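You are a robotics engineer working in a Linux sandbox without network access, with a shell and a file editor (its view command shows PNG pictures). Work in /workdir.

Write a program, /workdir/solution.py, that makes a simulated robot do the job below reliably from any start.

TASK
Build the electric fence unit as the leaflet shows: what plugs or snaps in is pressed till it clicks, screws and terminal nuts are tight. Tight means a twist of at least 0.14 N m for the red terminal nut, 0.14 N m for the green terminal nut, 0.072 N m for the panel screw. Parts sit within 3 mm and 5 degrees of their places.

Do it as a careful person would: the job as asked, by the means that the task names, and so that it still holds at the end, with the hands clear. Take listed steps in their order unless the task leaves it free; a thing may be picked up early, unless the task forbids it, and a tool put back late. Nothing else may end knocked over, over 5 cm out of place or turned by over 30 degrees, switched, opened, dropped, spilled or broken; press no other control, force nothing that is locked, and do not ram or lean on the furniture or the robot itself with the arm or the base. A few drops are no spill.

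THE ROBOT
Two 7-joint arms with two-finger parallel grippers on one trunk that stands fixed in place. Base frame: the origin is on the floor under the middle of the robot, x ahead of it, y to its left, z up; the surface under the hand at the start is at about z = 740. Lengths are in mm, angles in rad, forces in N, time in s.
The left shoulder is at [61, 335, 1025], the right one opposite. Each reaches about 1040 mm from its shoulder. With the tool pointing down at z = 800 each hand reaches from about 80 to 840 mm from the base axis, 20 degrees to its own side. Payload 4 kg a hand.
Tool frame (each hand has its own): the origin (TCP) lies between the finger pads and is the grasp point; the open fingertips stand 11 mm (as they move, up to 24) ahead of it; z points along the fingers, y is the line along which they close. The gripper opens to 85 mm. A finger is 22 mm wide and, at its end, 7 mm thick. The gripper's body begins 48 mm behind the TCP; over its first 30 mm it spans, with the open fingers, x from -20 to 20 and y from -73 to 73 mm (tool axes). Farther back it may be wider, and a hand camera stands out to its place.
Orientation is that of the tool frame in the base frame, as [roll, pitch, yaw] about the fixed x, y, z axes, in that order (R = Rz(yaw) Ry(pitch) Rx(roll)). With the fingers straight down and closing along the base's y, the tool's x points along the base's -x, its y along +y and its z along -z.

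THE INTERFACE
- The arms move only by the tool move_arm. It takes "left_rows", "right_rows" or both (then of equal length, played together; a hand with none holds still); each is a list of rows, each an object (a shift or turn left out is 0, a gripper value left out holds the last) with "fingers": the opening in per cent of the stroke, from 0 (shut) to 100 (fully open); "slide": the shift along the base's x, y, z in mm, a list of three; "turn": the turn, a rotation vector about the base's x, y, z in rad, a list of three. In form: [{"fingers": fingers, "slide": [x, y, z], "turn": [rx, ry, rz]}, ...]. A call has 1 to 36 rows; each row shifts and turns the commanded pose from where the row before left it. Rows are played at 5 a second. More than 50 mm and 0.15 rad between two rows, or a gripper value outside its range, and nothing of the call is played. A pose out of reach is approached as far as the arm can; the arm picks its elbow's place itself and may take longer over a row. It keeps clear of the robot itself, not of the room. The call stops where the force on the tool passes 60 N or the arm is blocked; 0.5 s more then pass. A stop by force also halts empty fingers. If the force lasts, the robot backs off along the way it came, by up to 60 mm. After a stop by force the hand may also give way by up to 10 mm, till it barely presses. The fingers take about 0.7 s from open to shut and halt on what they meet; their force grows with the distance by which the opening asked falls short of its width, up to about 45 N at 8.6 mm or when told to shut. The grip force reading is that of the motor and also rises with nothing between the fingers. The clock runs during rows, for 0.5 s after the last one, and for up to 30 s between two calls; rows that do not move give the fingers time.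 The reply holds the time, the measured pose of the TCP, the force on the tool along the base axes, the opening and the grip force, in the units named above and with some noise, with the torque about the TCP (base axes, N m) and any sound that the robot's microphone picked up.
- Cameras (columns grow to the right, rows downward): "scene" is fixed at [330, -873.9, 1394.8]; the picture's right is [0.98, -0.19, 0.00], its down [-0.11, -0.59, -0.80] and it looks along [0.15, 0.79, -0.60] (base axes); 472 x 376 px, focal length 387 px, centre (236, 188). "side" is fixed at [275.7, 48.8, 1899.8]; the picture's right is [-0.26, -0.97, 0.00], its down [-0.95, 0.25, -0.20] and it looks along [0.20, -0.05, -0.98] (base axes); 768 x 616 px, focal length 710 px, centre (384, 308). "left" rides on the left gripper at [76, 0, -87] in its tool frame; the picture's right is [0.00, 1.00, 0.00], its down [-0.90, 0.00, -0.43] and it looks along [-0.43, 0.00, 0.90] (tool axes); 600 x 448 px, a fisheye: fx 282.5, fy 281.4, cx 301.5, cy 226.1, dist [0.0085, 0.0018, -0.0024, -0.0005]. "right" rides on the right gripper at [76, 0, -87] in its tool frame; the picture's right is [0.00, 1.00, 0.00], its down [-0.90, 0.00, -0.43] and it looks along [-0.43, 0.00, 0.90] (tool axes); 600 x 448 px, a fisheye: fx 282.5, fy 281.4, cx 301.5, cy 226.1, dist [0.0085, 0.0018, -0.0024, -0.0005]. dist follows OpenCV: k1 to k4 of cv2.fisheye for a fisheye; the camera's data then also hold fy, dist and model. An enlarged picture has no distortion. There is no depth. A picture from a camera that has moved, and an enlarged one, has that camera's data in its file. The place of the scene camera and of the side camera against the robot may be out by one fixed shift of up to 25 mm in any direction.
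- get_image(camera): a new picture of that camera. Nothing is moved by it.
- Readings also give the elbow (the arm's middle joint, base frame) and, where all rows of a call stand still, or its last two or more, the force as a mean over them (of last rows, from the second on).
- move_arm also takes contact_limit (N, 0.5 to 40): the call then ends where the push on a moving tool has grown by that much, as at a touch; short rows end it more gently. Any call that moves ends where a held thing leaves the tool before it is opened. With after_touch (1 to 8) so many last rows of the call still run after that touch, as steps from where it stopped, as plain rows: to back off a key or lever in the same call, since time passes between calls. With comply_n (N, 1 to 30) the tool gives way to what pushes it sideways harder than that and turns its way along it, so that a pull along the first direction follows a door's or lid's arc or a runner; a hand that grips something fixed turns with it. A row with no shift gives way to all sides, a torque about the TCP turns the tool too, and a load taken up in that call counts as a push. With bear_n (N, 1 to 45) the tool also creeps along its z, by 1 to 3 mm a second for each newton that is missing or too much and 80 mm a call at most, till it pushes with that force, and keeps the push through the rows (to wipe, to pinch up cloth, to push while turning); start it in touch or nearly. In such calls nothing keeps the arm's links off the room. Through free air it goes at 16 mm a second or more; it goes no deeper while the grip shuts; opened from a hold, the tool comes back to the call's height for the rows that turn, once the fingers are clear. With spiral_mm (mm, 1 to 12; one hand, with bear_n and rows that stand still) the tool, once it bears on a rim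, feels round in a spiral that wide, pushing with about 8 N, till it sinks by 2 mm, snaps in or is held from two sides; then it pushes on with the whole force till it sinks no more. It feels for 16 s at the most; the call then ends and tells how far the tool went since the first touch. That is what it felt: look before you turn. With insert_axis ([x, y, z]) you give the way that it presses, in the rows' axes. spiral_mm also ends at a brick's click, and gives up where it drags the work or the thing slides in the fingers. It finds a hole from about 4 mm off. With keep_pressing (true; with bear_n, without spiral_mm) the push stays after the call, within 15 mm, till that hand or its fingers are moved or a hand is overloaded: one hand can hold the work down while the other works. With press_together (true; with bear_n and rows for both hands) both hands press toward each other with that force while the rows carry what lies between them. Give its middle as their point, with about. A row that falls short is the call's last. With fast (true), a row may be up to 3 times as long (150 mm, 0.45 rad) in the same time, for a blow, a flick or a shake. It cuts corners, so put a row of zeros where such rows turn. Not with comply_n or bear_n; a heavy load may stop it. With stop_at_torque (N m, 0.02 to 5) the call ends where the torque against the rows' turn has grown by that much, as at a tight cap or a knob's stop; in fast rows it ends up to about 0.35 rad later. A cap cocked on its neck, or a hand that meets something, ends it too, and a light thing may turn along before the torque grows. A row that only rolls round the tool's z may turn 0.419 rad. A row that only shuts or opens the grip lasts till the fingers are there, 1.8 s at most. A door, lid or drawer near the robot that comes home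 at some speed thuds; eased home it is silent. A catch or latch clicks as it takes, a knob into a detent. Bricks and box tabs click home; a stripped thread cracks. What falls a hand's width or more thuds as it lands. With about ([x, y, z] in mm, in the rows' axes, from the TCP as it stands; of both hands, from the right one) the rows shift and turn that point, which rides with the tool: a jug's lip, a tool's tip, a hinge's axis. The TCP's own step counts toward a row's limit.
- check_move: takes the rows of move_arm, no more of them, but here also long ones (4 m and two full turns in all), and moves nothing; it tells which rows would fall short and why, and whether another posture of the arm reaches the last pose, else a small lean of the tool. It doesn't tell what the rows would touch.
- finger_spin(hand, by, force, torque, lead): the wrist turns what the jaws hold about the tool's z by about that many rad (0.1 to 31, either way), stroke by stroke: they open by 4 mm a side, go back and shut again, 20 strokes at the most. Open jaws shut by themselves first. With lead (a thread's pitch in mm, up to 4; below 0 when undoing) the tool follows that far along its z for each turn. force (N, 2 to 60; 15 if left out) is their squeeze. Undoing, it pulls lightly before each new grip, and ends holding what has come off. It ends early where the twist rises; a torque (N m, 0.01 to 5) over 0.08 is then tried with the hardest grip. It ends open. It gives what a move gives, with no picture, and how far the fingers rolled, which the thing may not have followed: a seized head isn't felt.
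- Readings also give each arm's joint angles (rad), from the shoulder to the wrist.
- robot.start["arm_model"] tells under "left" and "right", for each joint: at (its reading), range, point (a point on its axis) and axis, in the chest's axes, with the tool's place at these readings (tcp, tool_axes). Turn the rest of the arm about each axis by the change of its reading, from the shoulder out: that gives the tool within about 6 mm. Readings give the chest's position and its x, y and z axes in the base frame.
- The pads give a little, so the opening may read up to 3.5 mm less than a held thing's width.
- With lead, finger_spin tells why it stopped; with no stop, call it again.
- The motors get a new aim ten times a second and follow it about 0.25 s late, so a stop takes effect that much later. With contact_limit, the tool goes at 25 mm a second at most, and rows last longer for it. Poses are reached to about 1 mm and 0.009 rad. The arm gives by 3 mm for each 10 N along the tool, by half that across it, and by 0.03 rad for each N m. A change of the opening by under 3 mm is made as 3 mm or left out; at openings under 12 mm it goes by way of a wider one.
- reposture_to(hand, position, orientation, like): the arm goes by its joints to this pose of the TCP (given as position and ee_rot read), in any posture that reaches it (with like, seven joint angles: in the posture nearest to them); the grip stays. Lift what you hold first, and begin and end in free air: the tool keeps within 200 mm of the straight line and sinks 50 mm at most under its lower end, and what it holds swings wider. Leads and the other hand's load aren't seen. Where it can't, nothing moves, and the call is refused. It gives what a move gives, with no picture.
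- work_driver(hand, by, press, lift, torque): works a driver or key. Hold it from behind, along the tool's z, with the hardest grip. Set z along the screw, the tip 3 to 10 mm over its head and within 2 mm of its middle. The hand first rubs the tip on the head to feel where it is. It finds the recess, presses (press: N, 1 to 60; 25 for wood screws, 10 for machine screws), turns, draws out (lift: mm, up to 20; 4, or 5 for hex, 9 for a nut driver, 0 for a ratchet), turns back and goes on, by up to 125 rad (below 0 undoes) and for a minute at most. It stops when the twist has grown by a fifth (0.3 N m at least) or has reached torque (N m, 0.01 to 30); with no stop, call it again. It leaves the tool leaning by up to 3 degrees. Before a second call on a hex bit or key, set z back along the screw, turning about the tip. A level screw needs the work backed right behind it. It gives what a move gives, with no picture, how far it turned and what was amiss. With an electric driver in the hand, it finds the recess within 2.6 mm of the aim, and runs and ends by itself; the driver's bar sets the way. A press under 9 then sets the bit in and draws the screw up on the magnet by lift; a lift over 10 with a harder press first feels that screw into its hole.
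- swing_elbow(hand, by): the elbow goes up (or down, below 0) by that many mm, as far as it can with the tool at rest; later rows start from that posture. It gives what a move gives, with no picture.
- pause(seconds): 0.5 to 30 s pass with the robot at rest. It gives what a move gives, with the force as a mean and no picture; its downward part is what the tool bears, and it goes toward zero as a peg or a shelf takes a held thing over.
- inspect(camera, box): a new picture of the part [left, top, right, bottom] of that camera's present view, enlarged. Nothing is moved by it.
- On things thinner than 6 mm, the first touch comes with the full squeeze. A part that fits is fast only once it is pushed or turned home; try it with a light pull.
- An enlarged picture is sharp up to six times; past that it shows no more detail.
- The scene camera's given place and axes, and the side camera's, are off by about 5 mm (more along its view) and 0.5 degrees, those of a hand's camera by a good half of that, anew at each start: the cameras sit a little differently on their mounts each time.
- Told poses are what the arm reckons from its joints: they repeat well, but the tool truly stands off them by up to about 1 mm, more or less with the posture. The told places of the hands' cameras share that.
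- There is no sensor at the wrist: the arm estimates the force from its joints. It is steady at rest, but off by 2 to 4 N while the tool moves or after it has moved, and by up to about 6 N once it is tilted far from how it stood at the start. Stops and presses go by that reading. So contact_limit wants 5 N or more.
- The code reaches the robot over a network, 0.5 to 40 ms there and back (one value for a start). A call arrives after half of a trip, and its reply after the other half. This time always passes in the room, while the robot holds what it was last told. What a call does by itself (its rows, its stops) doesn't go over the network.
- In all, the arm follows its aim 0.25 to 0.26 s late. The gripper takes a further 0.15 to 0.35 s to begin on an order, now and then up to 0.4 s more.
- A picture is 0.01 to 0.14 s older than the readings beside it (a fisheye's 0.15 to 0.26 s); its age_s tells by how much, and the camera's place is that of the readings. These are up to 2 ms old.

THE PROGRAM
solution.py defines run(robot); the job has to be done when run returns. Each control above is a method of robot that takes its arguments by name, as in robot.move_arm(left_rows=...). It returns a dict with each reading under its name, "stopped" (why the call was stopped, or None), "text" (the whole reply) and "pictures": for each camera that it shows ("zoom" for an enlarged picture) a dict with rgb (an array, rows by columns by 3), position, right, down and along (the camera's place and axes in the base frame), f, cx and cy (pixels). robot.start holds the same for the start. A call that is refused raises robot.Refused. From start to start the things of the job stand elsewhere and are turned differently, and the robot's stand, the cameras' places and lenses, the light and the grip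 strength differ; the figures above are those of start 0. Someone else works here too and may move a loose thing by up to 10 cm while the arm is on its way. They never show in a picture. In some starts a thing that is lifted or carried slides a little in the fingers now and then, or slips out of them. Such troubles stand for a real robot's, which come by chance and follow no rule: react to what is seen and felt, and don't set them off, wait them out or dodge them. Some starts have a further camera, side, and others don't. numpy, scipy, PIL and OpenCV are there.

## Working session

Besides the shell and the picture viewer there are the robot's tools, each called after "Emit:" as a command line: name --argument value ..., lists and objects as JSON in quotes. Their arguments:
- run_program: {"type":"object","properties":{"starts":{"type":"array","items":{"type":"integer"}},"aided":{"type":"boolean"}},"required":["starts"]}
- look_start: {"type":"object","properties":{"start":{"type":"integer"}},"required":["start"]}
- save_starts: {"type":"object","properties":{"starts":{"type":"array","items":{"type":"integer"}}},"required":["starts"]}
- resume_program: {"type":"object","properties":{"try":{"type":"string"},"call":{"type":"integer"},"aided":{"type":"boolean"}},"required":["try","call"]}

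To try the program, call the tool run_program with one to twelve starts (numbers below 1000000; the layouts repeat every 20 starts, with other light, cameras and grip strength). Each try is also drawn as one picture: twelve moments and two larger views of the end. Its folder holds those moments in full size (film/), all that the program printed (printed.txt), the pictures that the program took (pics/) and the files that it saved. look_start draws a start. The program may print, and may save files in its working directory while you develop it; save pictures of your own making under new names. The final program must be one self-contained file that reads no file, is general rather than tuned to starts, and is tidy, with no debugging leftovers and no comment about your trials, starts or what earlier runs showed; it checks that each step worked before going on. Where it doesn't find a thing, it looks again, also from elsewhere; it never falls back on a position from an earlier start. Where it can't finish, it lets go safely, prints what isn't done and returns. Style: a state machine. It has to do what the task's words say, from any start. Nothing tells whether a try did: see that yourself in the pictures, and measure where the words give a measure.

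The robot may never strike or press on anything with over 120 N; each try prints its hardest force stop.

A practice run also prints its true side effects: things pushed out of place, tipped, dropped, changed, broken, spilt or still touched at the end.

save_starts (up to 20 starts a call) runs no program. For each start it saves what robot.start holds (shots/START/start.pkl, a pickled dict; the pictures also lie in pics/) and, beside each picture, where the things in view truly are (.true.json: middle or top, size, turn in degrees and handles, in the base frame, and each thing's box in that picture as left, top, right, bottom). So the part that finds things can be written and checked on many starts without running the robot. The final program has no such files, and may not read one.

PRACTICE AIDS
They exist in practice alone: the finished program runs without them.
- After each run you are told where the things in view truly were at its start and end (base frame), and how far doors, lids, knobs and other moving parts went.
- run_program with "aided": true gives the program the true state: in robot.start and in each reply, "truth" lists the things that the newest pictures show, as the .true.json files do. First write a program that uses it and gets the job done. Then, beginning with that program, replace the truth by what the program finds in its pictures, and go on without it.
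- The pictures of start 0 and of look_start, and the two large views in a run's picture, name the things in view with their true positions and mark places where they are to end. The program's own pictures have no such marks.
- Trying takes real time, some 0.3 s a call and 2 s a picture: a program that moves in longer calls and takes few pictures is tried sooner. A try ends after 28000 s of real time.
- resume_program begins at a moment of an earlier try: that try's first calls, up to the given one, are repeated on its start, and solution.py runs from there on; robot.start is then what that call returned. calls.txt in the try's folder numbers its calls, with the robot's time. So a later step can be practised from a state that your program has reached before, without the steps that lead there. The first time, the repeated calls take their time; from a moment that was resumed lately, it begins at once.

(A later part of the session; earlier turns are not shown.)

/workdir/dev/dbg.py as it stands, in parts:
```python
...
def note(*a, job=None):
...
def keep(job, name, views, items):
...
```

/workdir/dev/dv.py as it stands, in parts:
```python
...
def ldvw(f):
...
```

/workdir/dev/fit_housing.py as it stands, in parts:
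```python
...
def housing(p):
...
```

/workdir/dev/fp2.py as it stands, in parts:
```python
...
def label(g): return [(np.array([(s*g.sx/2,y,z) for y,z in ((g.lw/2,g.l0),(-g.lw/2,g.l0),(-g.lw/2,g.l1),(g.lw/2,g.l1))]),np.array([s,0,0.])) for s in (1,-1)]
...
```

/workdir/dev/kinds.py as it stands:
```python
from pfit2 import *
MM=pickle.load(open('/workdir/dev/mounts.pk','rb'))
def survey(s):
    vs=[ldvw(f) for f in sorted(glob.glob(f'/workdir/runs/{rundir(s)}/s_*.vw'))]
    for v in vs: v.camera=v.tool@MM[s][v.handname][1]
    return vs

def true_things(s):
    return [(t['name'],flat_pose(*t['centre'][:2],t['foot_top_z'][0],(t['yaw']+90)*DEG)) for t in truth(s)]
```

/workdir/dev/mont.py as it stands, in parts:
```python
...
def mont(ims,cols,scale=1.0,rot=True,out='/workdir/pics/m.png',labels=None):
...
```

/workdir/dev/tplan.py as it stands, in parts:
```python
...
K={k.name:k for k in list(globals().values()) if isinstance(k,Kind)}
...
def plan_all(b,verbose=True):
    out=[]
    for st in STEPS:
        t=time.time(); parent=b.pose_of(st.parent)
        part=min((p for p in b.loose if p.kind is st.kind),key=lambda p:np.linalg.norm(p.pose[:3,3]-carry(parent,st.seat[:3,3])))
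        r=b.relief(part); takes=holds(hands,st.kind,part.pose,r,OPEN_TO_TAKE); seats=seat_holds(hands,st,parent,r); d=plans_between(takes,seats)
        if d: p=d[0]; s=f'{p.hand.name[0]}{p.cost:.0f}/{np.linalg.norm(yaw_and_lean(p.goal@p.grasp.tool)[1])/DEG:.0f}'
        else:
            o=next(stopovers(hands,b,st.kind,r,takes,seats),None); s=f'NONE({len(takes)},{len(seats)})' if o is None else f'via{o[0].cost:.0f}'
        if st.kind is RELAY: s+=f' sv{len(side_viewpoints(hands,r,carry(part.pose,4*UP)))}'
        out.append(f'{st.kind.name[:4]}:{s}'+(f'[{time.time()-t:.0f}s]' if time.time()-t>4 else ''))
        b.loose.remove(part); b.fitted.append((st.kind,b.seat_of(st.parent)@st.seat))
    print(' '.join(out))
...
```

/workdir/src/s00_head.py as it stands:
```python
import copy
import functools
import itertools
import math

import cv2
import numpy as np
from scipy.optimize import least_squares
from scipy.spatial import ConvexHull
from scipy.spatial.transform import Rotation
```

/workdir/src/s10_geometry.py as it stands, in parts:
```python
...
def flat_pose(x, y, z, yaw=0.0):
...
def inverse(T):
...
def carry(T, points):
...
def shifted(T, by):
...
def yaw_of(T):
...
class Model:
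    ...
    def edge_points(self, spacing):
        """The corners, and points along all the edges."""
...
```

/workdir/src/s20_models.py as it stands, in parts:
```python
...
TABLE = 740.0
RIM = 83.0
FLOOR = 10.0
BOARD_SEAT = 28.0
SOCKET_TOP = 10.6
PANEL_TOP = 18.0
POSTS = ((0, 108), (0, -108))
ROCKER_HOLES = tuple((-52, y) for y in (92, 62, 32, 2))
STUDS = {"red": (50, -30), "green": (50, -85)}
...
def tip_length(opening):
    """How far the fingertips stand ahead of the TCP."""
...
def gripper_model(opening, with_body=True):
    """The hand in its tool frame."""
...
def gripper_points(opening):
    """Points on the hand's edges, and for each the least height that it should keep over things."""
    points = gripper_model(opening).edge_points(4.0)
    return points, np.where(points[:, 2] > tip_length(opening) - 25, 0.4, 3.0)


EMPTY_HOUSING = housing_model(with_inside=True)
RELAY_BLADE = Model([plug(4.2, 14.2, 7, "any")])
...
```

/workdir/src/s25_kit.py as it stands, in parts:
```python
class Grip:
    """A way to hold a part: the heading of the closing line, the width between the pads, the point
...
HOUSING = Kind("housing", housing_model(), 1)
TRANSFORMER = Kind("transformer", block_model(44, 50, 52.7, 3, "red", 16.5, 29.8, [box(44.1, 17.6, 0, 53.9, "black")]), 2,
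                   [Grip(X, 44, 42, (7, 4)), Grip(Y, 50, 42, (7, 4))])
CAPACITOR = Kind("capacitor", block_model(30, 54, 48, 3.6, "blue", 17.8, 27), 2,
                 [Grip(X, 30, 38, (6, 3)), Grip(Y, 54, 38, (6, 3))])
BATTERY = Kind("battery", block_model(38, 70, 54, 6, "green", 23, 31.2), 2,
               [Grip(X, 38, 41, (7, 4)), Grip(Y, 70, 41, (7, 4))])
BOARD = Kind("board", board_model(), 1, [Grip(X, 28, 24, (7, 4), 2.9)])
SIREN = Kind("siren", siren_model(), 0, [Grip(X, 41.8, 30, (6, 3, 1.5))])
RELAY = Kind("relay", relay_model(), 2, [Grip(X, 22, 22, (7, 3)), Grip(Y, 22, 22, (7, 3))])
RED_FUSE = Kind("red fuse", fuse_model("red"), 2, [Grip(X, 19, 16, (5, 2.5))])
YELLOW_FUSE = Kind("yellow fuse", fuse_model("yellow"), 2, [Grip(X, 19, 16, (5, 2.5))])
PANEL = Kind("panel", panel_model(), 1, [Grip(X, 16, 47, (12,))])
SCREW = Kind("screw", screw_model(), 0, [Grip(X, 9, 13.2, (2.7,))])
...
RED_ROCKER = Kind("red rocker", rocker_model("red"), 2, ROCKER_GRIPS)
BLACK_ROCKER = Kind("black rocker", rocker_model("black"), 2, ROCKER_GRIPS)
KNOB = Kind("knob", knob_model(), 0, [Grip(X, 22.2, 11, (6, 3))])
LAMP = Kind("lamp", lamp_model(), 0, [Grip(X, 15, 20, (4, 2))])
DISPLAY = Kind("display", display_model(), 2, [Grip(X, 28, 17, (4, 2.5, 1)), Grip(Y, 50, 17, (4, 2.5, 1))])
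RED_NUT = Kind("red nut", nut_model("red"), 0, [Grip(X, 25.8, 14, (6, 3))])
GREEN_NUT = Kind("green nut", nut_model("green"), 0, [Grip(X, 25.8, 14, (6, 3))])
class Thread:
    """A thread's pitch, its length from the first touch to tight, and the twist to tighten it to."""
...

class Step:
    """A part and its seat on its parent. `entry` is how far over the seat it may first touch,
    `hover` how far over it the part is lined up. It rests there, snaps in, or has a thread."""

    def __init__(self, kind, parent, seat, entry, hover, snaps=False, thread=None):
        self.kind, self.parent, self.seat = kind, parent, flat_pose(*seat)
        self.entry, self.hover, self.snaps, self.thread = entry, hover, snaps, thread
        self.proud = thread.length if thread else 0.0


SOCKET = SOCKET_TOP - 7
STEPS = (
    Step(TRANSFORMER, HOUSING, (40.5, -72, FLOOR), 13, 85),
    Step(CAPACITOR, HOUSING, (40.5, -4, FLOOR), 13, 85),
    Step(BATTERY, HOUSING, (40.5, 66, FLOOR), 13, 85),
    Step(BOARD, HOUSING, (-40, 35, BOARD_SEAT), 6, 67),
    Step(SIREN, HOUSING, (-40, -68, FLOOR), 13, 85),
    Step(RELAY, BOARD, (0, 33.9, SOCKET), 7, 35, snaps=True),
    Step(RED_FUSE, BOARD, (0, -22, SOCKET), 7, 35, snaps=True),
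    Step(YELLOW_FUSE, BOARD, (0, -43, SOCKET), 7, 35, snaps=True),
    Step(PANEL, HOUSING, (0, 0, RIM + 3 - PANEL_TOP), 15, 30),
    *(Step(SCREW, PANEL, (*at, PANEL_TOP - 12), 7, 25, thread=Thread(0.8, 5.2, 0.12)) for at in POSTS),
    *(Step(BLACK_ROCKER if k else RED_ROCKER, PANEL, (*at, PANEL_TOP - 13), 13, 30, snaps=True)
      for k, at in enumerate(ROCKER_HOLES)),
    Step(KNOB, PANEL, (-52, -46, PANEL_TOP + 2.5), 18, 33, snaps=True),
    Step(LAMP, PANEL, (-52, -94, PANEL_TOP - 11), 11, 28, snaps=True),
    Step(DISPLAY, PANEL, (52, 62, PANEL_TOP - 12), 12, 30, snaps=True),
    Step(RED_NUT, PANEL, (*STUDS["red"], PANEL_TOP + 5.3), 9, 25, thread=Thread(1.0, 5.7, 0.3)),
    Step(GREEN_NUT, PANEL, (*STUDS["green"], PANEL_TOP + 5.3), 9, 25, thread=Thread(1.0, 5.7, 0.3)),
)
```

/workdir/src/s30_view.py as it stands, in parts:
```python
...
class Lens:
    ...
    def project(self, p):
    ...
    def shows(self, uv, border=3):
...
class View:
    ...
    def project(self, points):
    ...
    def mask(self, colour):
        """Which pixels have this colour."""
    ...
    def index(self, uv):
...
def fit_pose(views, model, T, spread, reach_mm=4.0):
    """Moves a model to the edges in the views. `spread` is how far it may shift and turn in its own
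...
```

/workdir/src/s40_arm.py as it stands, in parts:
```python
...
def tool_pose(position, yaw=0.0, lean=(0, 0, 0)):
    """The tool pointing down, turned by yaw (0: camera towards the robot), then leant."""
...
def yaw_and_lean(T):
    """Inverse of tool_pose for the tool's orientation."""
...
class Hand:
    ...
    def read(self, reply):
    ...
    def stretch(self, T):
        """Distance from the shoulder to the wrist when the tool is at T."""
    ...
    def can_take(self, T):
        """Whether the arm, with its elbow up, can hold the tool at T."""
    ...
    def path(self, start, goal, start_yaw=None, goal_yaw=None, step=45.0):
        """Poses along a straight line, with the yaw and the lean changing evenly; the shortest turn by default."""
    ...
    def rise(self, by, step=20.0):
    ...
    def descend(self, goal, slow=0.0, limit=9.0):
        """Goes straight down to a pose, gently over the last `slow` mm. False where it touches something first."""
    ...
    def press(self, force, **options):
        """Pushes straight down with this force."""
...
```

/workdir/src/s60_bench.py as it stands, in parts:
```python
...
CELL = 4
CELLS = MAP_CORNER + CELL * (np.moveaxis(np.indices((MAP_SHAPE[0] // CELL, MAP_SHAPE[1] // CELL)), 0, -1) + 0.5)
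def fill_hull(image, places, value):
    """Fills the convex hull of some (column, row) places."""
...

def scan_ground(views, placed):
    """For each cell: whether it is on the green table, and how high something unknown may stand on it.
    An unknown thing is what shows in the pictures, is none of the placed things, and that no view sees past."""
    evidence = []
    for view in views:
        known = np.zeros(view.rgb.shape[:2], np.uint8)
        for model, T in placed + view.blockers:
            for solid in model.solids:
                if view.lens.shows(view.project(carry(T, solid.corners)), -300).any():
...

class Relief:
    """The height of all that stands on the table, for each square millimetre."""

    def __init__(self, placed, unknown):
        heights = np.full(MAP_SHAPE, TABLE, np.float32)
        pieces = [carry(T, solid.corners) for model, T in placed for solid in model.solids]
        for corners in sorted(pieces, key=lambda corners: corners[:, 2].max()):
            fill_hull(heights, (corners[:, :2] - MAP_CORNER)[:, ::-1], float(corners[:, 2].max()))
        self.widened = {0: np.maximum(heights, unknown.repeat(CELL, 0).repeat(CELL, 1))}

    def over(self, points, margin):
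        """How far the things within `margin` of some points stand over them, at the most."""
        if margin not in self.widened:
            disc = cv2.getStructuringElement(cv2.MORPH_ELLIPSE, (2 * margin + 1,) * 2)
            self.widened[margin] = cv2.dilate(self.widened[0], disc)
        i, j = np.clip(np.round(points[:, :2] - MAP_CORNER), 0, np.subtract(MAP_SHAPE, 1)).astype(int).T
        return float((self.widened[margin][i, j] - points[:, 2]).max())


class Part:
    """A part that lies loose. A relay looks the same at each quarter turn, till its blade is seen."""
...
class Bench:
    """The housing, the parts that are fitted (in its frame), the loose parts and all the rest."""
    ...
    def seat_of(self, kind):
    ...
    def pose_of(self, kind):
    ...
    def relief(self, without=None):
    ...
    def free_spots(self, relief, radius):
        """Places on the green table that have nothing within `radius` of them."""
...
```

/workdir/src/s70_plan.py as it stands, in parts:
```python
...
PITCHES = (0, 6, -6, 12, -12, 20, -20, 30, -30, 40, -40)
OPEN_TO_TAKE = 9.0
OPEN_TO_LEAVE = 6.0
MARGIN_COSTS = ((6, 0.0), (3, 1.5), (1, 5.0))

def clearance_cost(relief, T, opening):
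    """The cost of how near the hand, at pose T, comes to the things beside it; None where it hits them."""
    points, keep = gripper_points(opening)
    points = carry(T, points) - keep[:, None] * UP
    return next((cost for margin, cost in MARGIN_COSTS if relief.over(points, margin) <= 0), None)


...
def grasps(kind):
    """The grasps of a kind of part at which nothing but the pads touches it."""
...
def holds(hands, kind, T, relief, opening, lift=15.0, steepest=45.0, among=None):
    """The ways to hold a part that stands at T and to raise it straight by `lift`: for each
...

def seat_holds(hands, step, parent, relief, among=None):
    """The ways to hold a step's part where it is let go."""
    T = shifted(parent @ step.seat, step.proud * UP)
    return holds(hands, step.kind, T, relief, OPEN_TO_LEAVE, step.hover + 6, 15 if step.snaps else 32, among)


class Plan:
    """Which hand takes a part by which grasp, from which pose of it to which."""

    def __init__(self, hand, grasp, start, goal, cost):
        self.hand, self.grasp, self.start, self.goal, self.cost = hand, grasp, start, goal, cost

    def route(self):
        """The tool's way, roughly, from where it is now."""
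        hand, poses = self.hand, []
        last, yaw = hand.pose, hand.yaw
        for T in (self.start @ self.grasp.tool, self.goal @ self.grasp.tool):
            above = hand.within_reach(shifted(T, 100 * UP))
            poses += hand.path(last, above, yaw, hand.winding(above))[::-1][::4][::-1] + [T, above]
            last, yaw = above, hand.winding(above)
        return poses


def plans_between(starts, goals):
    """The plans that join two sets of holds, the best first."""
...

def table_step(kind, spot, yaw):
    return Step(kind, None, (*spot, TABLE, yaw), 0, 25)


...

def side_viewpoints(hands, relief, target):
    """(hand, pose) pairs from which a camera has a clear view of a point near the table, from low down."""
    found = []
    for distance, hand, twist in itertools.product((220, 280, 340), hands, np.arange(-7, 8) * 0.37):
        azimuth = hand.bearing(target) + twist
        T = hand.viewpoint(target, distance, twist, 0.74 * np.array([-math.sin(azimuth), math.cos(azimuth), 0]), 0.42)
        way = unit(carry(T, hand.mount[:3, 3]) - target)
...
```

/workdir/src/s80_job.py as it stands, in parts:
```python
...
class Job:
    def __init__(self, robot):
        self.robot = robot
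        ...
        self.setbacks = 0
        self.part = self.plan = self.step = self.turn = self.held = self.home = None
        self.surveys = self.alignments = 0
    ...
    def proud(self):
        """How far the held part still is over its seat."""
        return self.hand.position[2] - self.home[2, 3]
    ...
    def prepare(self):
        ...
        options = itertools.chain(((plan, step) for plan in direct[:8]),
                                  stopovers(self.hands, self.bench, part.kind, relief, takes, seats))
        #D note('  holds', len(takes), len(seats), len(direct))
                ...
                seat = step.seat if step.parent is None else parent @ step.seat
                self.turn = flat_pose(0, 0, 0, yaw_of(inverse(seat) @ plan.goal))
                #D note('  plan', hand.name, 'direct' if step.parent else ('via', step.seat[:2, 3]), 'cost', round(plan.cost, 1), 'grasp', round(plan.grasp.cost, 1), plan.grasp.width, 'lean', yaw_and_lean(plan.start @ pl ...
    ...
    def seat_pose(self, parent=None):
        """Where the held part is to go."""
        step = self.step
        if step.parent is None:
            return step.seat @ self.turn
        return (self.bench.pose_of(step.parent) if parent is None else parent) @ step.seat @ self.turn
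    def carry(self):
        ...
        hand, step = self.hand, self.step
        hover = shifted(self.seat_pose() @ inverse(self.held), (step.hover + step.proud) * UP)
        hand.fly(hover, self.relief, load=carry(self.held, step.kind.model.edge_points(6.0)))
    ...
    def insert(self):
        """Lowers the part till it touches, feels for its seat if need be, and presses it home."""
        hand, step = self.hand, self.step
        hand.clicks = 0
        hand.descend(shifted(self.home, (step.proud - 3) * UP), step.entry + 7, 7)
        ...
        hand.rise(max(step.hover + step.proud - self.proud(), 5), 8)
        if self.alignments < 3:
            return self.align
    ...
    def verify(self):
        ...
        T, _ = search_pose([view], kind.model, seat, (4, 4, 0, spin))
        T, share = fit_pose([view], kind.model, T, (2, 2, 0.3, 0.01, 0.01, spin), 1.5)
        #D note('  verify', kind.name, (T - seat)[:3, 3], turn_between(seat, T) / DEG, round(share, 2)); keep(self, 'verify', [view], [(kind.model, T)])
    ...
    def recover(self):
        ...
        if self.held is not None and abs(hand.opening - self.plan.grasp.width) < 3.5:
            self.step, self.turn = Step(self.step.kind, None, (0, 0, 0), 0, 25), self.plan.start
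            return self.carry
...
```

```bash
cd /workdir && python3 - <<'E'
p='/workdir/src/s60_bench.py'; s=open(p).read()
i=s.index('def scan_ground'); j=s.index('class Relief')
s=s[:i]+'''def read_view(view, placed):
    """For each pixel: down to which height its line of sight is known to be free, and whether it shows something unknown."""
    free = np.where(view.mask("ground"), TABLE, np.inf).astype(np.float32)
    known = np.zeros(free.shape, np.uint8)
    for model, T in placed + view.blockers:
        for solid in model.solids:
            corners = carry(T, solid.corners)
            if view.lens.shows(view.project(corners), -300).any():
                shape = np.zeros_like(known)
                fill_hull(shape, view.project(corners), 1)
                known |= shape
                shown = (shape > 0) if solid.colour == "any" else (shape > 0) & (view.mask(solid.colour) | view.mask("ground"))
                free[shown] = np.maximum(np.where(np.isfinite(free[shown]), free[shown], 0), corners[:, 2].max())
    return cv2.dilate(free, np.ones((3, 3))), (cv2.dilate(known, np.ones((7, 7))) == 0) & ~view.mask("ground")


def scan_ground(views, placed):
    """For each cell: whether it is on the green table, and how high something unknown may stand on it.
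    An unknown thing is what shows in the pictures, is none of the placed things, and that no view sees past."""
    readings = [(view, *read_view(view, placed)) for view in views]

    def votes(cells, z):
        points = np.column_stack([CELLS[cells], np.full(cells.sum(), z)])
        counts = np.zeros((len(points), 3), int)
        for view, free, strange in readings:
            uv = view.project(points)
            at = view.index(uv)
            counts += np.stack([view.mask("table")[at], free[at] < z, strange[at]], 1) & view.lens.shows(uv)[:, None]
        maps = np.zeros((3, *cells.shape), int)
        maps[:, cells] = counts.T
        return maps

    green = (votes(np.ones(CELLS.shape[:2], bool), TABLE)[0] >= 2).astype(np.uint8)
    table = np.zeros_like(green)
    fill_hull(table, np.argwhere(cv2.morphologyEx(green, cv2.MORPH_OPEN, np.ones((5, 5))))[:, ::-1], 1)
    heights = np.full(table.shape, TABLE, np.float32)
    cells = cv2.dilate(cv2.erode(table, np.ones((7, 7))), np.ones((1, 101))) > 0
    for z in (4, 10, 16, 22, 28, 36, 46, 58, 70, 85, 100, 115):
        _, past, strange = votes(cells, TABLE + z)
        filled = (past == 0) & (strange >= 2)
        heights[filled] = TABLE + (1.1 * z + 4 if z < 115 else 300)
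        if z >= 22:
            cells = cv2.dilate(filled.astype(np.uint8), np.ones((3, 3))) > 0
    return table, heights


'''+s[j:]
open(p,'w').write(s)
E
cd dev; (python3 tfind.py 21 28  & python3 tfind.py 30 20; wait); python3 -c "
from mont import *
mont(['/tmp/rel%d.png'%s for s in (21,30)],2,0.5,rot=False)";  python3 tplan.py 21 30
```

```text
30 20 11.0 s missing []
20 20 10.2 s missing []
21 20 13.6 s missing []
28 20 9.8 s missing []
21 [640. 100.] tran:r4/6 capa:via7 batt:l2/0 boar:l0/0 sire:l11/20 rela:r3/12 sv27 red :l2/0 yell:l2/0 pane:l1/0 scre:l0/0 scre:r1/0 red :l1/0 blac:NONE(396,0) blac:NONE(333,0) blac:r2/0 knob:l0/0 lamp:r1/0 disp:via7 red :r3/12 gree:r2/6
30 [690. -50.] tran:r9/6 capa:NONE(26,0) batt:NONE(158,0) boar:l1/0 sire:NONE(99,0) rela:l1/0 sv34 red :r2/0 yell:r1/0 pane:NONE(12,44) scre:l1/0 scre:r1/0 red :r6/6 blac:r2/0 blac:r1/0 blac:r5/12 knob:r1/0 lamp:r1/0 disp:r5/12 red :r3/12 gree:r2/6
```

View /workdir/pics/m.png

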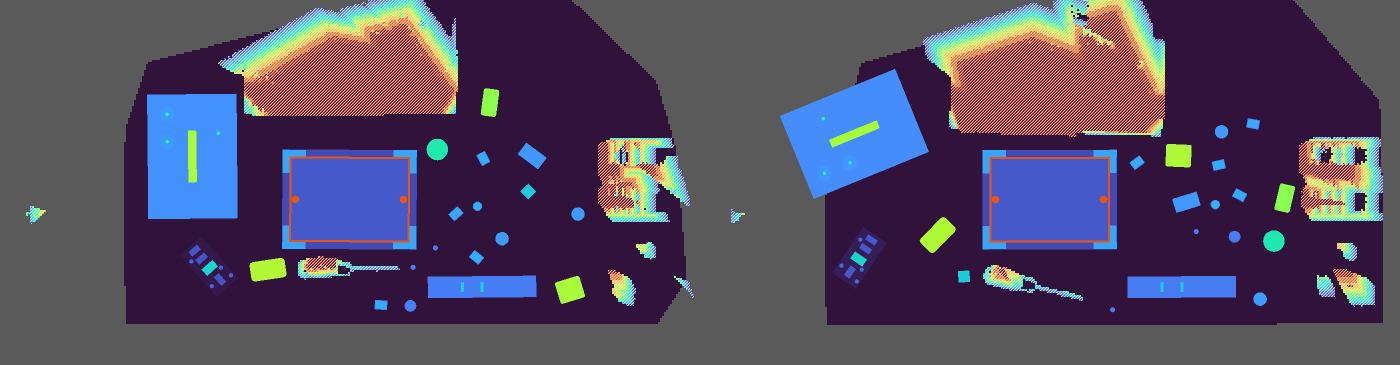

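```bash
cd /workdir/dev && cat > /tmp/a.py <<'E'
import sys; sys.path.insert(0,'/workdir/dev')
from tplan import *
def load(s):
    H,loose,rack,table,unk=pickle.load(open(f'/workdir/dev/found{s}.pk','rb'))
    b=Bench(); b.housing=H; b.loose=[Part(K[n],T) for n,T in loose]; b.rack=rack; b.table=table; b.unknown=unk; return b
def upto(b,n):
    for st in STEPS[:n]:
        b.loose.remove([p for p in b.loose if p.kind is st.kind][0]); b.fitted.append((st.kind,b.seat_of(st.parent)@st.seat))
b=load(21); upto(b,12); st=STEPS[12]; r=b.relief(); g=grasps(st.kind)[0]; T=b.pose_of(st.parent)@st.seat@g.tool
p,k=gripper_points(30); w=carry(T,p); i,j=np.round(w[:,:2]-MAP_CORNER).astype(int).T; e=r.widened[0][i,j]-w[:,2]+k
print(T[:3,3],e.max(),p[e.argmax()],w[e.argmax()],b.housing, [h.can_take(T) for h in hands])
v=ldvw('021_start30/leaf_right'); v2=ldvw('021_start30/s_right7')
mont([v.rgb,v2.rgb],2,0.8)
E
python3 /tmp/a.py
```

```text
[588.63 162.61 851.64] 122.55694273500785 [-13.5 -65.1 -68.8] [523.5  149.25 920.44] [[  1.     0.     0.   640.49]
 [ -0.     1.     0.   100.49]
 [  0.     0.     1.   740.11]
 [  0.     0.     0.     1.  ]] [False, True]
```

View /workdir/pics/m.png

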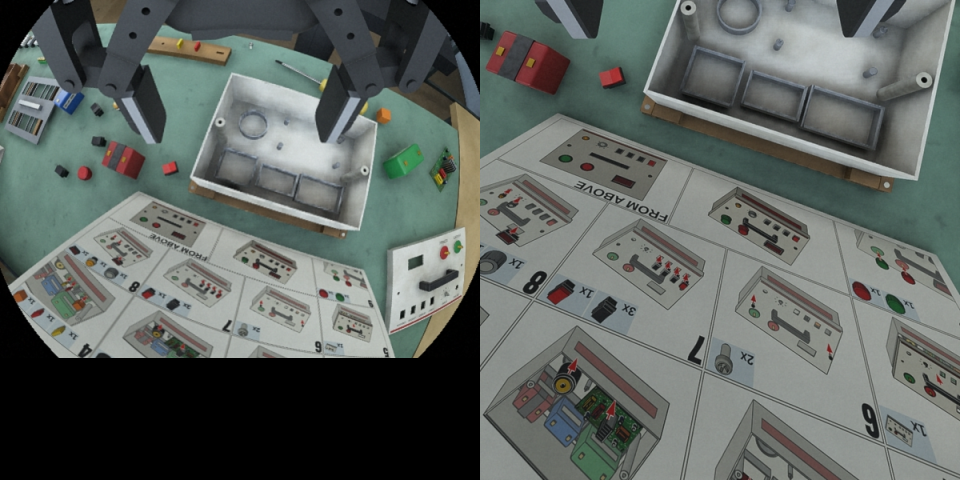

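```bash
cd /workdir && python3 - <<'E'
p='/workdir/src/s60_bench.py'; s=open(p).read()
s=s.replace('''    return table, heights
''','''    return table, np.minimum(heights, TABLE + standing_limit(heights > TABLE))


def standing_limit(footprints):
    """How high things with these footprints can stand: by their thickness, and leaning back from their fronts."""
    solid = ndimage.binary_fill_holes(ndimage.binary_closing(footprints, np.ones((3, 3))) | footprints)
    labels, count = ndimage.label(solid)
    thickness = np.r_[0, ndimage.maximum(ndimage.distance_transform_edt(solid), labels, np.arange(1, count + 1))]
    rows = np.arange(len(solid))[:, None]
    from_front = rows - np.maximum.accumulate(np.where(solid, 0, rows), 0)
    return np.minimum(20 + 2.5 * CELL * thickness[labels], 32 + 2 * CELL * from_front).astype(np.float32)
''')
open(p,'w').write(s)
p='/workdir/src/s00_head.py'; s=open(p).read()
s=s.replace('from scipy.optimize','from scipy import ndimage\nfrom scipy.optimize')
open(p,'w').write(s)
E
cd dev; (python3 tfind.py 21 28 22 23 24 29 & python3 tfind.py 30 20 25 26 27; wait) >/dev/null; (python3 tplan.py 20 21 22 23 24 25 > /tmp/1 & python3 tplan.py 26 27 28 29 30 >/tmp/2; wait); cat /tmp/1 /tmp/2
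```

```text
20 [590. -50.] tran:r5/6 capa:NONE(0,22) batt:l3/0 boar:l0/0 sire:r8/30 rela:r0/0 sv26 red :r2/0 yell:r0/0 pane:l1/0 scre:r1/0 scre:r0/0 red :r1/0 blac:via1 blac:r0/0 blac:r2/0 knob:r0/0 lamp:r0/0 disp:r1/0 red :r1/0 gree:r0/0
21 [640. 100.] tran:r4/6 capa:via7 batt:l2/0 boar:l0/0 sire:l11/20 rela:r3/12 sv31 red :l2/0 yell:l2/0 pane:l1/0 scre:l0/0 scre:r1/0 red :l1/0 blac:l0/0 blac:l3/0 blac:r2/0 knob:l0/0 lamp:r1/0 disp:via7 red :r2/12 gree:r2/6
22 [640.  50.] tran:r11/12 capa:r10/12 batt:l3/0 boar:l0/0 sire:via3 rela:via4 sv10 red :r2/0 yell:r1/0 pane:l1/0 scre:NONE(0,25) scre:r0/0 red :r3/6 blac:l1/0 blac:r1/0 blac:r1/0 knob:r0/0 lamp:r0/0 disp:via0 red :r2/6 gree:r1/0
23 [540. -50.] tran:r3/0 capa:r11/6 batt:l1/0 boar:l0/0 sire:r7/30 rela:r0/0 sv29 red :r2/0 yell:r1/0 pane:l1/0 scre:r0/0 scre:r0/0 red :r2/0 blac:r0/0 blac:r0/0 blac:r0/0 knob:r0/0 lamp:r0/0 disp:r1/0 red :r0/0 gree:r0/0
24 [590. 100.] tran:r4/0 capa:l4/0 batt:l3/0 boar:l1/0 sire:l8/30 rela:r1/0 sv45 red :l2/0 yell:l1/0 pane:l1/0 scre:l1/0 scre:r4/12 red :r3/6 blac:l1/0 blac:r1/0 blac:r1/0 knob:via5 lamp:r0/0 disp:l1/0 red :r2/6 gree:l1/0
25 [540.  -0.] tran:r3/0 capa:r3/0 batt:l3/0 boar:l0/0 sire:l7/30 rela:r3/12 sv24 red :r2/0 yell:r0/0 pane:l1/0 scre:r1/0 scre:r0/0 red :r0/0 blac:r3/0 blac:l0/0 blac:r1/0 knob:r0/0 lamp:r2/6 disp:r1/0 red :r0/0 gree:r0/0
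26 [690.  50.] tran:r10/12 capa:NONE(102,0) batt:l4/6 boar:l1/0 sire:via6 rela:r3/12 sv23 red :r2/0 yell:r1/0 pane:l2/0 scre:r5/20 scre:r3/12 red :l5/6 blac:NONE(0,39) blac:via5 blac:via3 knob:r2/6 lamp:r1/0 disp:via2 red :r3/12 gree:r2/12
27 [541. 150.] tran:r4/0 capa:l2/0 batt:l3/0 boar:l0/0 sire:via7 rela:l0/0 sv39 red :l2/0 yell:l1/0 pane:l0/0 scre:l0/0 scre:r0/0 red :l8/6 blac:l1/0 blac:r5/12 blac:r1/0 knob:l1/0 lamp:l1/0 disp:l1/0 red :l0/0 gree:l0/0
28 [691. 100.] tran:via0 capa:via0 batt:l2/0 boar:l1/0 sire:via2 rela:via5 sv15 red :l2/0 yell:l2/0 pane:l1/0 scre:r8/30 scre:r2/6 red :via5 blac:l1/0 blac:r5/12 blac:r3/6 knob:r1/0 lamp:r1/0 disp:l2/0 red :r4/20 gree:l3/12
29 [639. 100.] tran:r5/6 capa:via1 batt:l3/0 boar:l0/0 sire:via3 rela:r3/12 sv39 red :l2/0 yell:l1/0 pane:l1/0 scre:l1/0 scre:r1/0 red :l1/0 blac:NONE(0,51) blac:l2/0 blac:via2 knob:r1/0 lamp:via5 disp:via1 red :r3/12 gree:r2/6
30 [690. -50.] tran:r5/6 capa:NONE(63,0) batt:NONE(158,0) boar:l1/0 sire:NONE(99,0) rela:l1/0 sv34 red :r2/0 yell:r1/0 pane:NONE(12,44) scre:l1/0 scre:r1/0 red :r2/0 blac:r2/0 blac:r1/0 blac:r5/12 knob:r1/0 lamp:r1/0 disp:r4/12 red :r3/12 gree:r2/6
```

```bash
cd /workdir/dev && cat >> tplan.py <<'E'
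def load(s):
    H,loose,rack,table,unk=pickle.load(open(f'/workdir/dev/found{s}.pk','rb'))
    b=Bench(); b.housing=H; b.loose=[Part(K[n],T) for n,T in loose]; b.rack=rack; b.table=table; b.unknown=unk; return b
def upto(b,n):
    for st in STEPS[:n]:
        b.loose.remove([p for p in b.loose if p.kind is st.kind][0]); b.fitted.append((st.kind,b.seat_of(st.parent)@st.seat))
def why(b,kind,T,r,op,lift,n=4,reach=True):
    rows=[]
    for g in grasps(kind):
        for turn in kind.turns:
            tool=T@turn@g.tool; ok=[h.name[0] for h in hands if h.can_take(tool) and h.can_take(shifted(tool,lift*UP))]
            if reach and not ok: continue
            p,k=gripper_points(g.width+op); w=carry(tool,p)-k[:,None]*UP
            m=next((m for m in (8,6,4,3,2,1,0) if r.over(w,m)<=0),-1)
            mm=min(max(m+1,0),8); r.over(w,mm); i,j=np.round(w[:,:2]-MAP_CORNER).astype(int).T; e=r.widened[mm][i,j]-w[:,2]
            rows.append((-m if reach else (g.cost,-m),g.cost,e.max(),f'm{m} cost{g.cost:.1f} w{g.width} lean{yaw_and_lean(tool)[1]/DEG} yaw{yaw_and_lean(tool)[0]/DEG:.0f} {ok} hit{e.max():.1f} tool{p[e.argmax()]} at{w[e.argmax()]-b.housing[:3,3]}'))
    for x in sorted(rows,key=lambda x:x[:3])[:n]: print('   ',x[3])
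E
cat > /tmp/a.py <<'E'
import sys; sys.path.insert(0,'/workdir/dev')
from tplan import *
for s,n,reach in ((23,4,False),(30,1,True),(30,2,True),(30,4,True),(26,1,True)):
    b=load(s); upto(b,n); st=STEPS[n]; print(s,st.kind.name); why(b,st.kind,b.pose_of(st.parent)@st.seat,b.relief(),6,st.hover+6,3,reach)
ims=[]
for s,kind in ((20,CAPACITOR),(22,SCREW),(26,BLACK_ROCKER),(29,BLACK_ROCKER)):
    b=load(s)
    for p in b.loose:
        if p.kind is kind and not holds(hands,kind,p.pose,b.relief(p),9):
            print(s,kind.name,(p.pose-b.housing)[:2,3]); why(b,kind,p.pose,b.relief(p),9,15,1)
E
python3 /tmp/a.py
```

```text
23 siren
    m-1 cost0.0 w41.8 lean[-0. -0.  0.] yaw-30 ['r'] hit6.6 tool[-13.5 -49.9 -22.7] at[ -53.05 -118.06   76.42]
    m-1 cost0.0 w41.8 lean[ 0. -0.  0.] yaw0 ['r', 'l'] hit6.6 tool[-13.5 -49.9 -22.7] at[ -26.29 -117.95   76.42]
    m-1 cost0.0 w41.8 lean[ 0. -0.  0.] yaw30 ['l'] hit6.6 tool[-13.5 -49.9 -22.7] at[  -3.17 -104.47   76.42]
30 capacitor
    m-1 cost1.4 w54 lean[ 0.01 -6.    0.  ] yaw-180 ['r'] hit5.1 tool[-11.   42.9   3.4] at[ 28.44 -46.87  57.58]
    m-1 cost1.4 w54 lean[ 0.01 -6.    0.  ] yaw0 ['r'] hit5.1 tool[ 11.  -42.9   3.4] at[ 28.44 -46.87  57.58]
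    m-1 cost1.7 w30 lean[12.    0.01  0.  ] yaw-90 ['r'] hit4.0 tool[-13.5  41.  -19.5] at[ 81.53 -24.93  78.96]
30 battery
    m-1 cost2.2 w70 lean[  0.01 -12.     0.  ] yaw-180 ['r', 'l'] hit34.7 tool[-11.  -50.7   9.5] at[ 29.61 116.73  48.32]
    m-1 cost2.2 w70 lean[  0.01 -12.     0.  ] yaw0 ['r', 'l'] hit34.7 tool[11.  50.7  9.5] at[ 29.61 116.73  48.32]
    m-1 cost2.9 w38 lean[-20.    -0.02   0.  ] yaw90 ['l'] hit6.4 tool[-13.5 -42.  -19.1] at[82.4  90.86 76.59]
30 siren
    m0 cost3.7 w41.8 lean[ -5.99 -10.4    0.  ] yaw150 ['r', 'l'] hit2.2 tool[-13.5  54.4 -26.6] at[ -81.78 -106.72   80.75]
    m0 cost3.7 w41.8 lean[ -5.99 -10.4    0.  ] yaw-30 ['r'] hit2.2 tool[ 13.5 -54.4 -26.6] at[ -81.78 -106.72   80.75]
    m-1 cost0.0 w41.8 lean[-0. -0.  0.] yaw-30 ['r'] hit6.6 tool[-13.5 -49.9 -22.7] at[ -53.13 -118.02   76.42]
26 capacitor
    m-1 cost1.4 w54 lean[ 0.01 -6.    0.  ] yaw-180 ['l'] hit15.9 tool[-11.   42.7  14.2] at[ 29.63 -46.63  46.84]
    m-1 cost1.4 w54 lean[ 0.01 -6.    0.  ] yaw0 ['l'] hit15.9 tool[ 11.  -42.7  14.2] at[ 29.63 -46.63  46.84]
    m-1 cost2.2 w54 lean[ 0.01 -6.    0.  ] yaw-180 ['l'] hit12.9 tool[-11.   42.7  14.2] at[ 29.32 -46.63  49.82]
20 capacitor [133.17  58.69]
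    m-1 cost0.9 w30 lean[ 4.34 -4.04  0.  ] yaw-134 ['r'] hit7.7 tool[-13.5 -50.  -25.2] at[84.73 80.21 75.26]
29 black rocker [-122.47   78.95]
    m-1 cost0.0 w24 lean[ 0. -0.  0.] yaw62 ['l'] hit69.4 tool[11.  24.  23.8] at[-148.83   80.29   13.82]
```

```bash
cd /workdir && python3 - <<'E'
p='/workdir/src/s25_kit.py'; s=open(p).read()
s=s.replace("[Grip(X, 44, 42, (7, 4)), Grip(Y, 50, 42, (7, 4))]","[Grip(X, 44, 45, (8, 5, 2)), Grip(Y, 50, 45, (8, 5, 2))]")
s=s.replace("[Grip(X, 30, 38, (6, 3)), Grip(Y, 54, 38, (6, 3))]","[Grip(X, 30, 41, (7, 4, 1.5)), Grip(Y, 54, 41, (7, 4, 1.5))]")
s=s.replace("[Grip(X, 38, 41, (7, 4)), Grip(Y, 70, 41, (7, 4))]","[Grip(X, 38, 44, (7, 4, 1.5)), Grip(Y, 70, 44, (7, 4, 1.5))]")
s=s.replace("Grip(X, 41.8, 30, (6, 3, 1.5))","Grip(X, 41.8, 30, (5, 3, 1.5))")
i=s.index('class Step:'); 
s=s[:i]+'''class Step:
    """A part and its seat on its parent, where it rests, snaps in or is screwed on. The heights count from
    the seat: where it may first touch (`entry`), where it is lined up (`hover`), where it may be let go."""

    def __init__(self, kind, parent, seat, entry, hover, let_go=(0,), snaps=False, thread=None):
        self.kind, self.parent, self.seat = kind, parent, flat_pose(*seat)
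        self.entry, self.hover, self.snaps, self.thread = entry, hover, snaps, thread
        self.let_go = (thread.length,) if thread else let_go


SOCKET = SOCKET_TOP - 7
STEPS = (
    Step(TRANSFORMER, HOUSING, (40.5, -72, FLOOR), 13, 85, (0, 5)),
    Step(CAPACITOR, HOUSING, (40.5, -4, FLOOR), 13, 85, (0, 5)),
    Step(BATTERY, HOUSING, (40.5, 66, FLOOR), 13, 85, (0, 5)),
    Step(BOARD, HOUSING, (-40, 35, BOARD_SEAT), 6, 67),
    Step(SIREN, HOUSING, (-40, -68, FLOOR), 13, 85, (0, 6)),
    Step(RELAY, BOARD, (0, 33.9, SOCKET), 7, 35, snaps=True),
    Step(RED_FUSE, BOARD, (0, -22, SOCKET), 7, 35, snaps=True),
    Step(YELLOW_FUSE, BOARD, (0, -43, SOCKET), 7, 35, snaps=True),
    Step(PANEL, HOUSING, (0, 0, RIM + 3 - PANEL_TOP), 15, 30),
    *(Step(SCREW, PANEL, (*at, PANEL_TOP - 12), 12, 30, thread=Thread(0.8, 5.2, 0.12)) for at in POSTS),
    *(Step(BLACK_ROCKER if k else RED_ROCKER, PANEL, (*at, PANEL_TOP - 13), 13, 30, snaps=True)
      for k, at in enumerate(ROCKER_HOLES)),
    Step(KNOB, PANEL, (-52, -46, PANEL_TOP + 2.5), 18, 33, snaps=True),
    Step(LAMP, PANEL, (-52, -94, PANEL_TOP - 11), 11, 28, snaps=True),
    Step(DISPLAY, PANEL, (52, 62, PANEL_TOP - 12), 12, 30, snaps=True),
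    *(Step(kind, PANEL, (*STUDS[colour], PANEL_TOP + 5.3), 15, 31, thread=Thread(1.0, 5.7, 0.3))
      for kind, colour in ((RED_NUT, "red"), (GREEN_NUT, "green"))),
)
'''
open(p,'w').write(s)

p='/workdir/src/s20_models.py'; s=open(p).read()
i=s.index('    """Points on the hand\'s edges, and'); j=s.index('EMPTY_HOUSING =')
s=s[:i]+'''    """Points on the hand's edges, and which of them lie behind the fingers' ends."""
    points = gripper_model(opening).edge_points(4.0)
    return points, points[:, 2] < tip_length(opening) - 25


'''+s[j:]
open(p,'w').write(s)

p='/workdir/src/s70_plan.py'; s=open(p).read()
s=s.replace('OPEN_TO_TAKE = 9.0\nOPEN_TO_LEAVE = 6.0\nMARGIN_COSTS = ((6, 0.0), (3, 1.5), (1, 5.0))','OPEN_TO_TAKE = 8.0\nOPEN_TO_LEAVE = 5.0\n# Room beside the hand, room under it, and what it costs to have no more than that.\nMARGINS = ((6, 3.0, 0.0), (3, 2.0, 1.5), (1, 1.0, 5.0))')
s=s.replace('''    points, keep = gripper_points(opening)
    points = carry(T, points) - keep[:, None] * UP
    return next((cost for margin, cost in MARGIN_COSTS if relief.over(points, margin) <= 0), None)
''','''    points, behind = gripper_points(opening)
    points = carry(T, points)
    for beside, under, cost in MARGINS:
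        if relief.over(points - np.where(behind, under, 0.4)[:, None] * UP, beside) <= 0:
            return cost
    return None
''')
i=s.index('def seat_holds'); j=s.index('class Plan')
s=s[:i]+'''def seat_holds(hands, step, parent, relief):
    """The ways to hold a step's part where it is let go."""
    found = {}
    for rank, height in enumerate(step.let_go):
        T = shifted(parent @ step.seat, height * UP)
        ways = holds(hands, step.kind, T, relief, OPEN_TO_LEAVE, step.hover - height + 5, 15 if step.snaps else 32)
        for key, (cost, goal) in ways.items():
            if cost + 2.5 * rank < found.get(key, (math.inf,))[0]:
                found[key] = (cost + 2.5 * rank, goal)
    return found


'''+s[j:]
i=s.index('def table_step'); j=s.index('def side_viewpoints')
s=s[:i]+'''def table_steps(bench, kind, relief, awkwardness, most=6):
    """For some free places of the table, the least awkward first: steps that set a part down there, turned in various ways."""
    outline = kind.model.edge_points(6.0)
    yaws = np.arange(0, 2 * math.pi / kind.symmetry - 0.1, math.pi / 4) if kind.symmetry else (0,)
    tried = []
    for spot in sorted(bench.free_spots(relief, kind.size[:2].min() / 2 + 25), key=awkwardness):
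        if len(tried) < most and all(np.linalg.norm(spot - other) > 60 for other in tried):
            steps = [Step(kind, None, (*spot, TABLE, yaw), 0, 25) for yaw in yaws]
            steps = [step for step in steps if relief.over(carry(step.seat, outline), 12) <= 1]
            if steps:
                tried.append(spot)
                yield steps


def stopovers(bench, kind, relief, takes, seats):
    """Plans to free places of the table from which a part can go on to its seat, each with its step."""
    crews = [{hand for hand, _ in ways} for ways in (takes, seats)]

    def awkwardness(spot):
        T = tool_pose((*spot, TABLE + 40))
        return max(min(abs(hand.stretch(T) - 480) for hand in crew) for crew in crews)

    for steps in table_steps(bench, kind, relief, awkwardness) if takes and seats else ():
        options = []
        for step in steps:
            there = holds(crews[0] | crews[1], kind, step.seat, relief, OPEN_TO_TAKE, step.hover, among={*takes, *seats})
            first, onward = plans_between(takes, there), plans_between(there, seats)
            if first and onward:
                options.append((first[0].cost + onward[0].cost, first[0], step))
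        for _, plan, step in sorted(options, key=lambda option: option[0])[:2]:
            yield plan, step


'''+s[j:]
open(p,'w').write(s)

p='/workdir/dev/tplan.py'; s=open(p).read()
s=s.replace('stopovers(hands,b','stopovers(b').replace("/DEG:.0f}'\n        else","/DEG:.0f}'+('^' if p.goal[2,3]>(parent@st.seat)[2,3]+1 and not st.thread else '')\n        else").replace('-k[:,None]*UP','-np.where(k,1,.4)[:,None]*UP')
s=s.replace("out.append(f'{st.kind.name[:4]}","if not d or d[0].cost>3.5: out.append(f'{st.kind.name[:4]}")
open(p,'w').write(s)
E
cd dev;  (python3 tplan.py 20 21 22 23 24 25 > /tmp/1 & python3 tplan.py 26 27 28 29 30 >/tmp/2; wait); cat /tmp/1 /tmp/2
```

```text
20 [590. -50.] tran:r5/6 capa:r11/12 sire:r4/0^ blac:via4
21 [640. 100.] tran:r4/6 capa:r7/20 sire:r5/6^ disp:via7
22 [640.  50.] tran:r6/12 capa:r5/12 sire:r6/12^ rela:via4 sv10 scre:NONE(0,25) disp:via0
23 [540. -50.] capa:r5/12 sire:r4/0^
24 [590. 100.] sire:r6/12^ scre:r4/12 knob:via5
25 [540.  -0.] sire:r4/0^
26 [690.  50.] tran:r5/12 capa:r11/30^ sire:r5/6^ scre:r5/20 red :l5/6 blac:NONE(0,35) blac:via6 blac:via4 disp:via2
27 [541. 150.] sire:r5/6^ red :l5/6 blac:r5/12
28 [691. 100.] tran:r7/12 capa:via5 sire:r6/6^ rela:via5 sv15 scre:r8/30 red :via5 blac:r5/12 red :r4/20
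29 [639. 100.] tran:r5/6 capa:r7/20 sire:r6/12^ blac:NONE(0,49) blac:via2 lamp:via5 disp:via1
30 [690. -50.] tran:r4/6 capa:via2 batt:l7/20 sire:r5/6^ pane:via5 blac:r5/12 disp:r4/12
```

```bash
cd /workdir && python3 - <<'E'
p='/workdir/src/s80_job.py'; s=open(p).read()
s=s.replace("self.step = self.turn = self.held","self.step = self.offset = self.held")
s=s.replace("stopovers(self.hands, self.bench,","stopovers(self.bench,")
s=s.replace("self.turn = flat_pose(0, 0, 0, yaw_of(inverse(seat) @ plan.goal))","self.offset = inverse(seat) @ plan.goal")
s=s.replace("@ self.turn","@ self.offset").replace("self.step, self.turn =","self.step, self.offset =")
s=s.replace('''"""How far the held part still is over its seat."""''','''"""How far the held part still is over where it is to be let go."""''')
s=s.replace('''"""Where the held part is to go."""''','''"""Where the held part is to be let go."""''')
s=s.replace("(step.hover + step.proud) * UP)","(step.hover - self.offset[2, 3]) * UP)")
i=s.index('        hand.clicks = 0'); j=s.index('        if self.alignments < 3')
s=s[:i]+'''        early = self.offset[2, 3]
        slides_in = early > 1 and not step.thread
        hand.clicks = 0
        untouched = hand.descend(shifted(self.home, (0 if slides_in else -3) * UP), step.entry - early + 7, 7)
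        #D note('  touch', round(self.proud(), 1), untouched)
        if step.parent is None or (slides_in and untouched):
            return self.release
        force = 28 if step.snaps else 6 if step.thread else 10
        for spiral in (2.5, 5.0) if self.proud() < step.entry - early + 3 else ():
            if self.proud() > 3:
                hand.press(max(force, 10), spiral_mm=spiral)
            hand.press(force)
            #D note('  pressed', round(self.proud(), 1), hand.clicks, hand.position - self.home[:3, 3])
            if step.snaps and not hand.clicks and self.proud() < 3:
                hand.press(force + 10)
            if hand.clicks if step.snaps else self.proud() < 2.5:
                if slides_in and self.proud() < -1:
                    hand.rise(-self.proud())
                return self.release
        hand.rise(max(step.hover - early - self.proud(), 5), 8)
'''+s[j:]
s=s.replace("T, share = fit_pose([view], kind.model, T, (2, 2, 0.3, 0.01, 0.01, spin), 1.5)","T, share = fit_pose([view], kind.model, T, (2, 2, 3 if kind.size.max() > 40 else 0.01, 0.01, 0.01, spin), 1.5)")
open(p,'w').write(s)
E
python3 dev/build.py -d && python3 -m pyflakes solution.py 2>/dev/null | head
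```

```text
1865 lines
```

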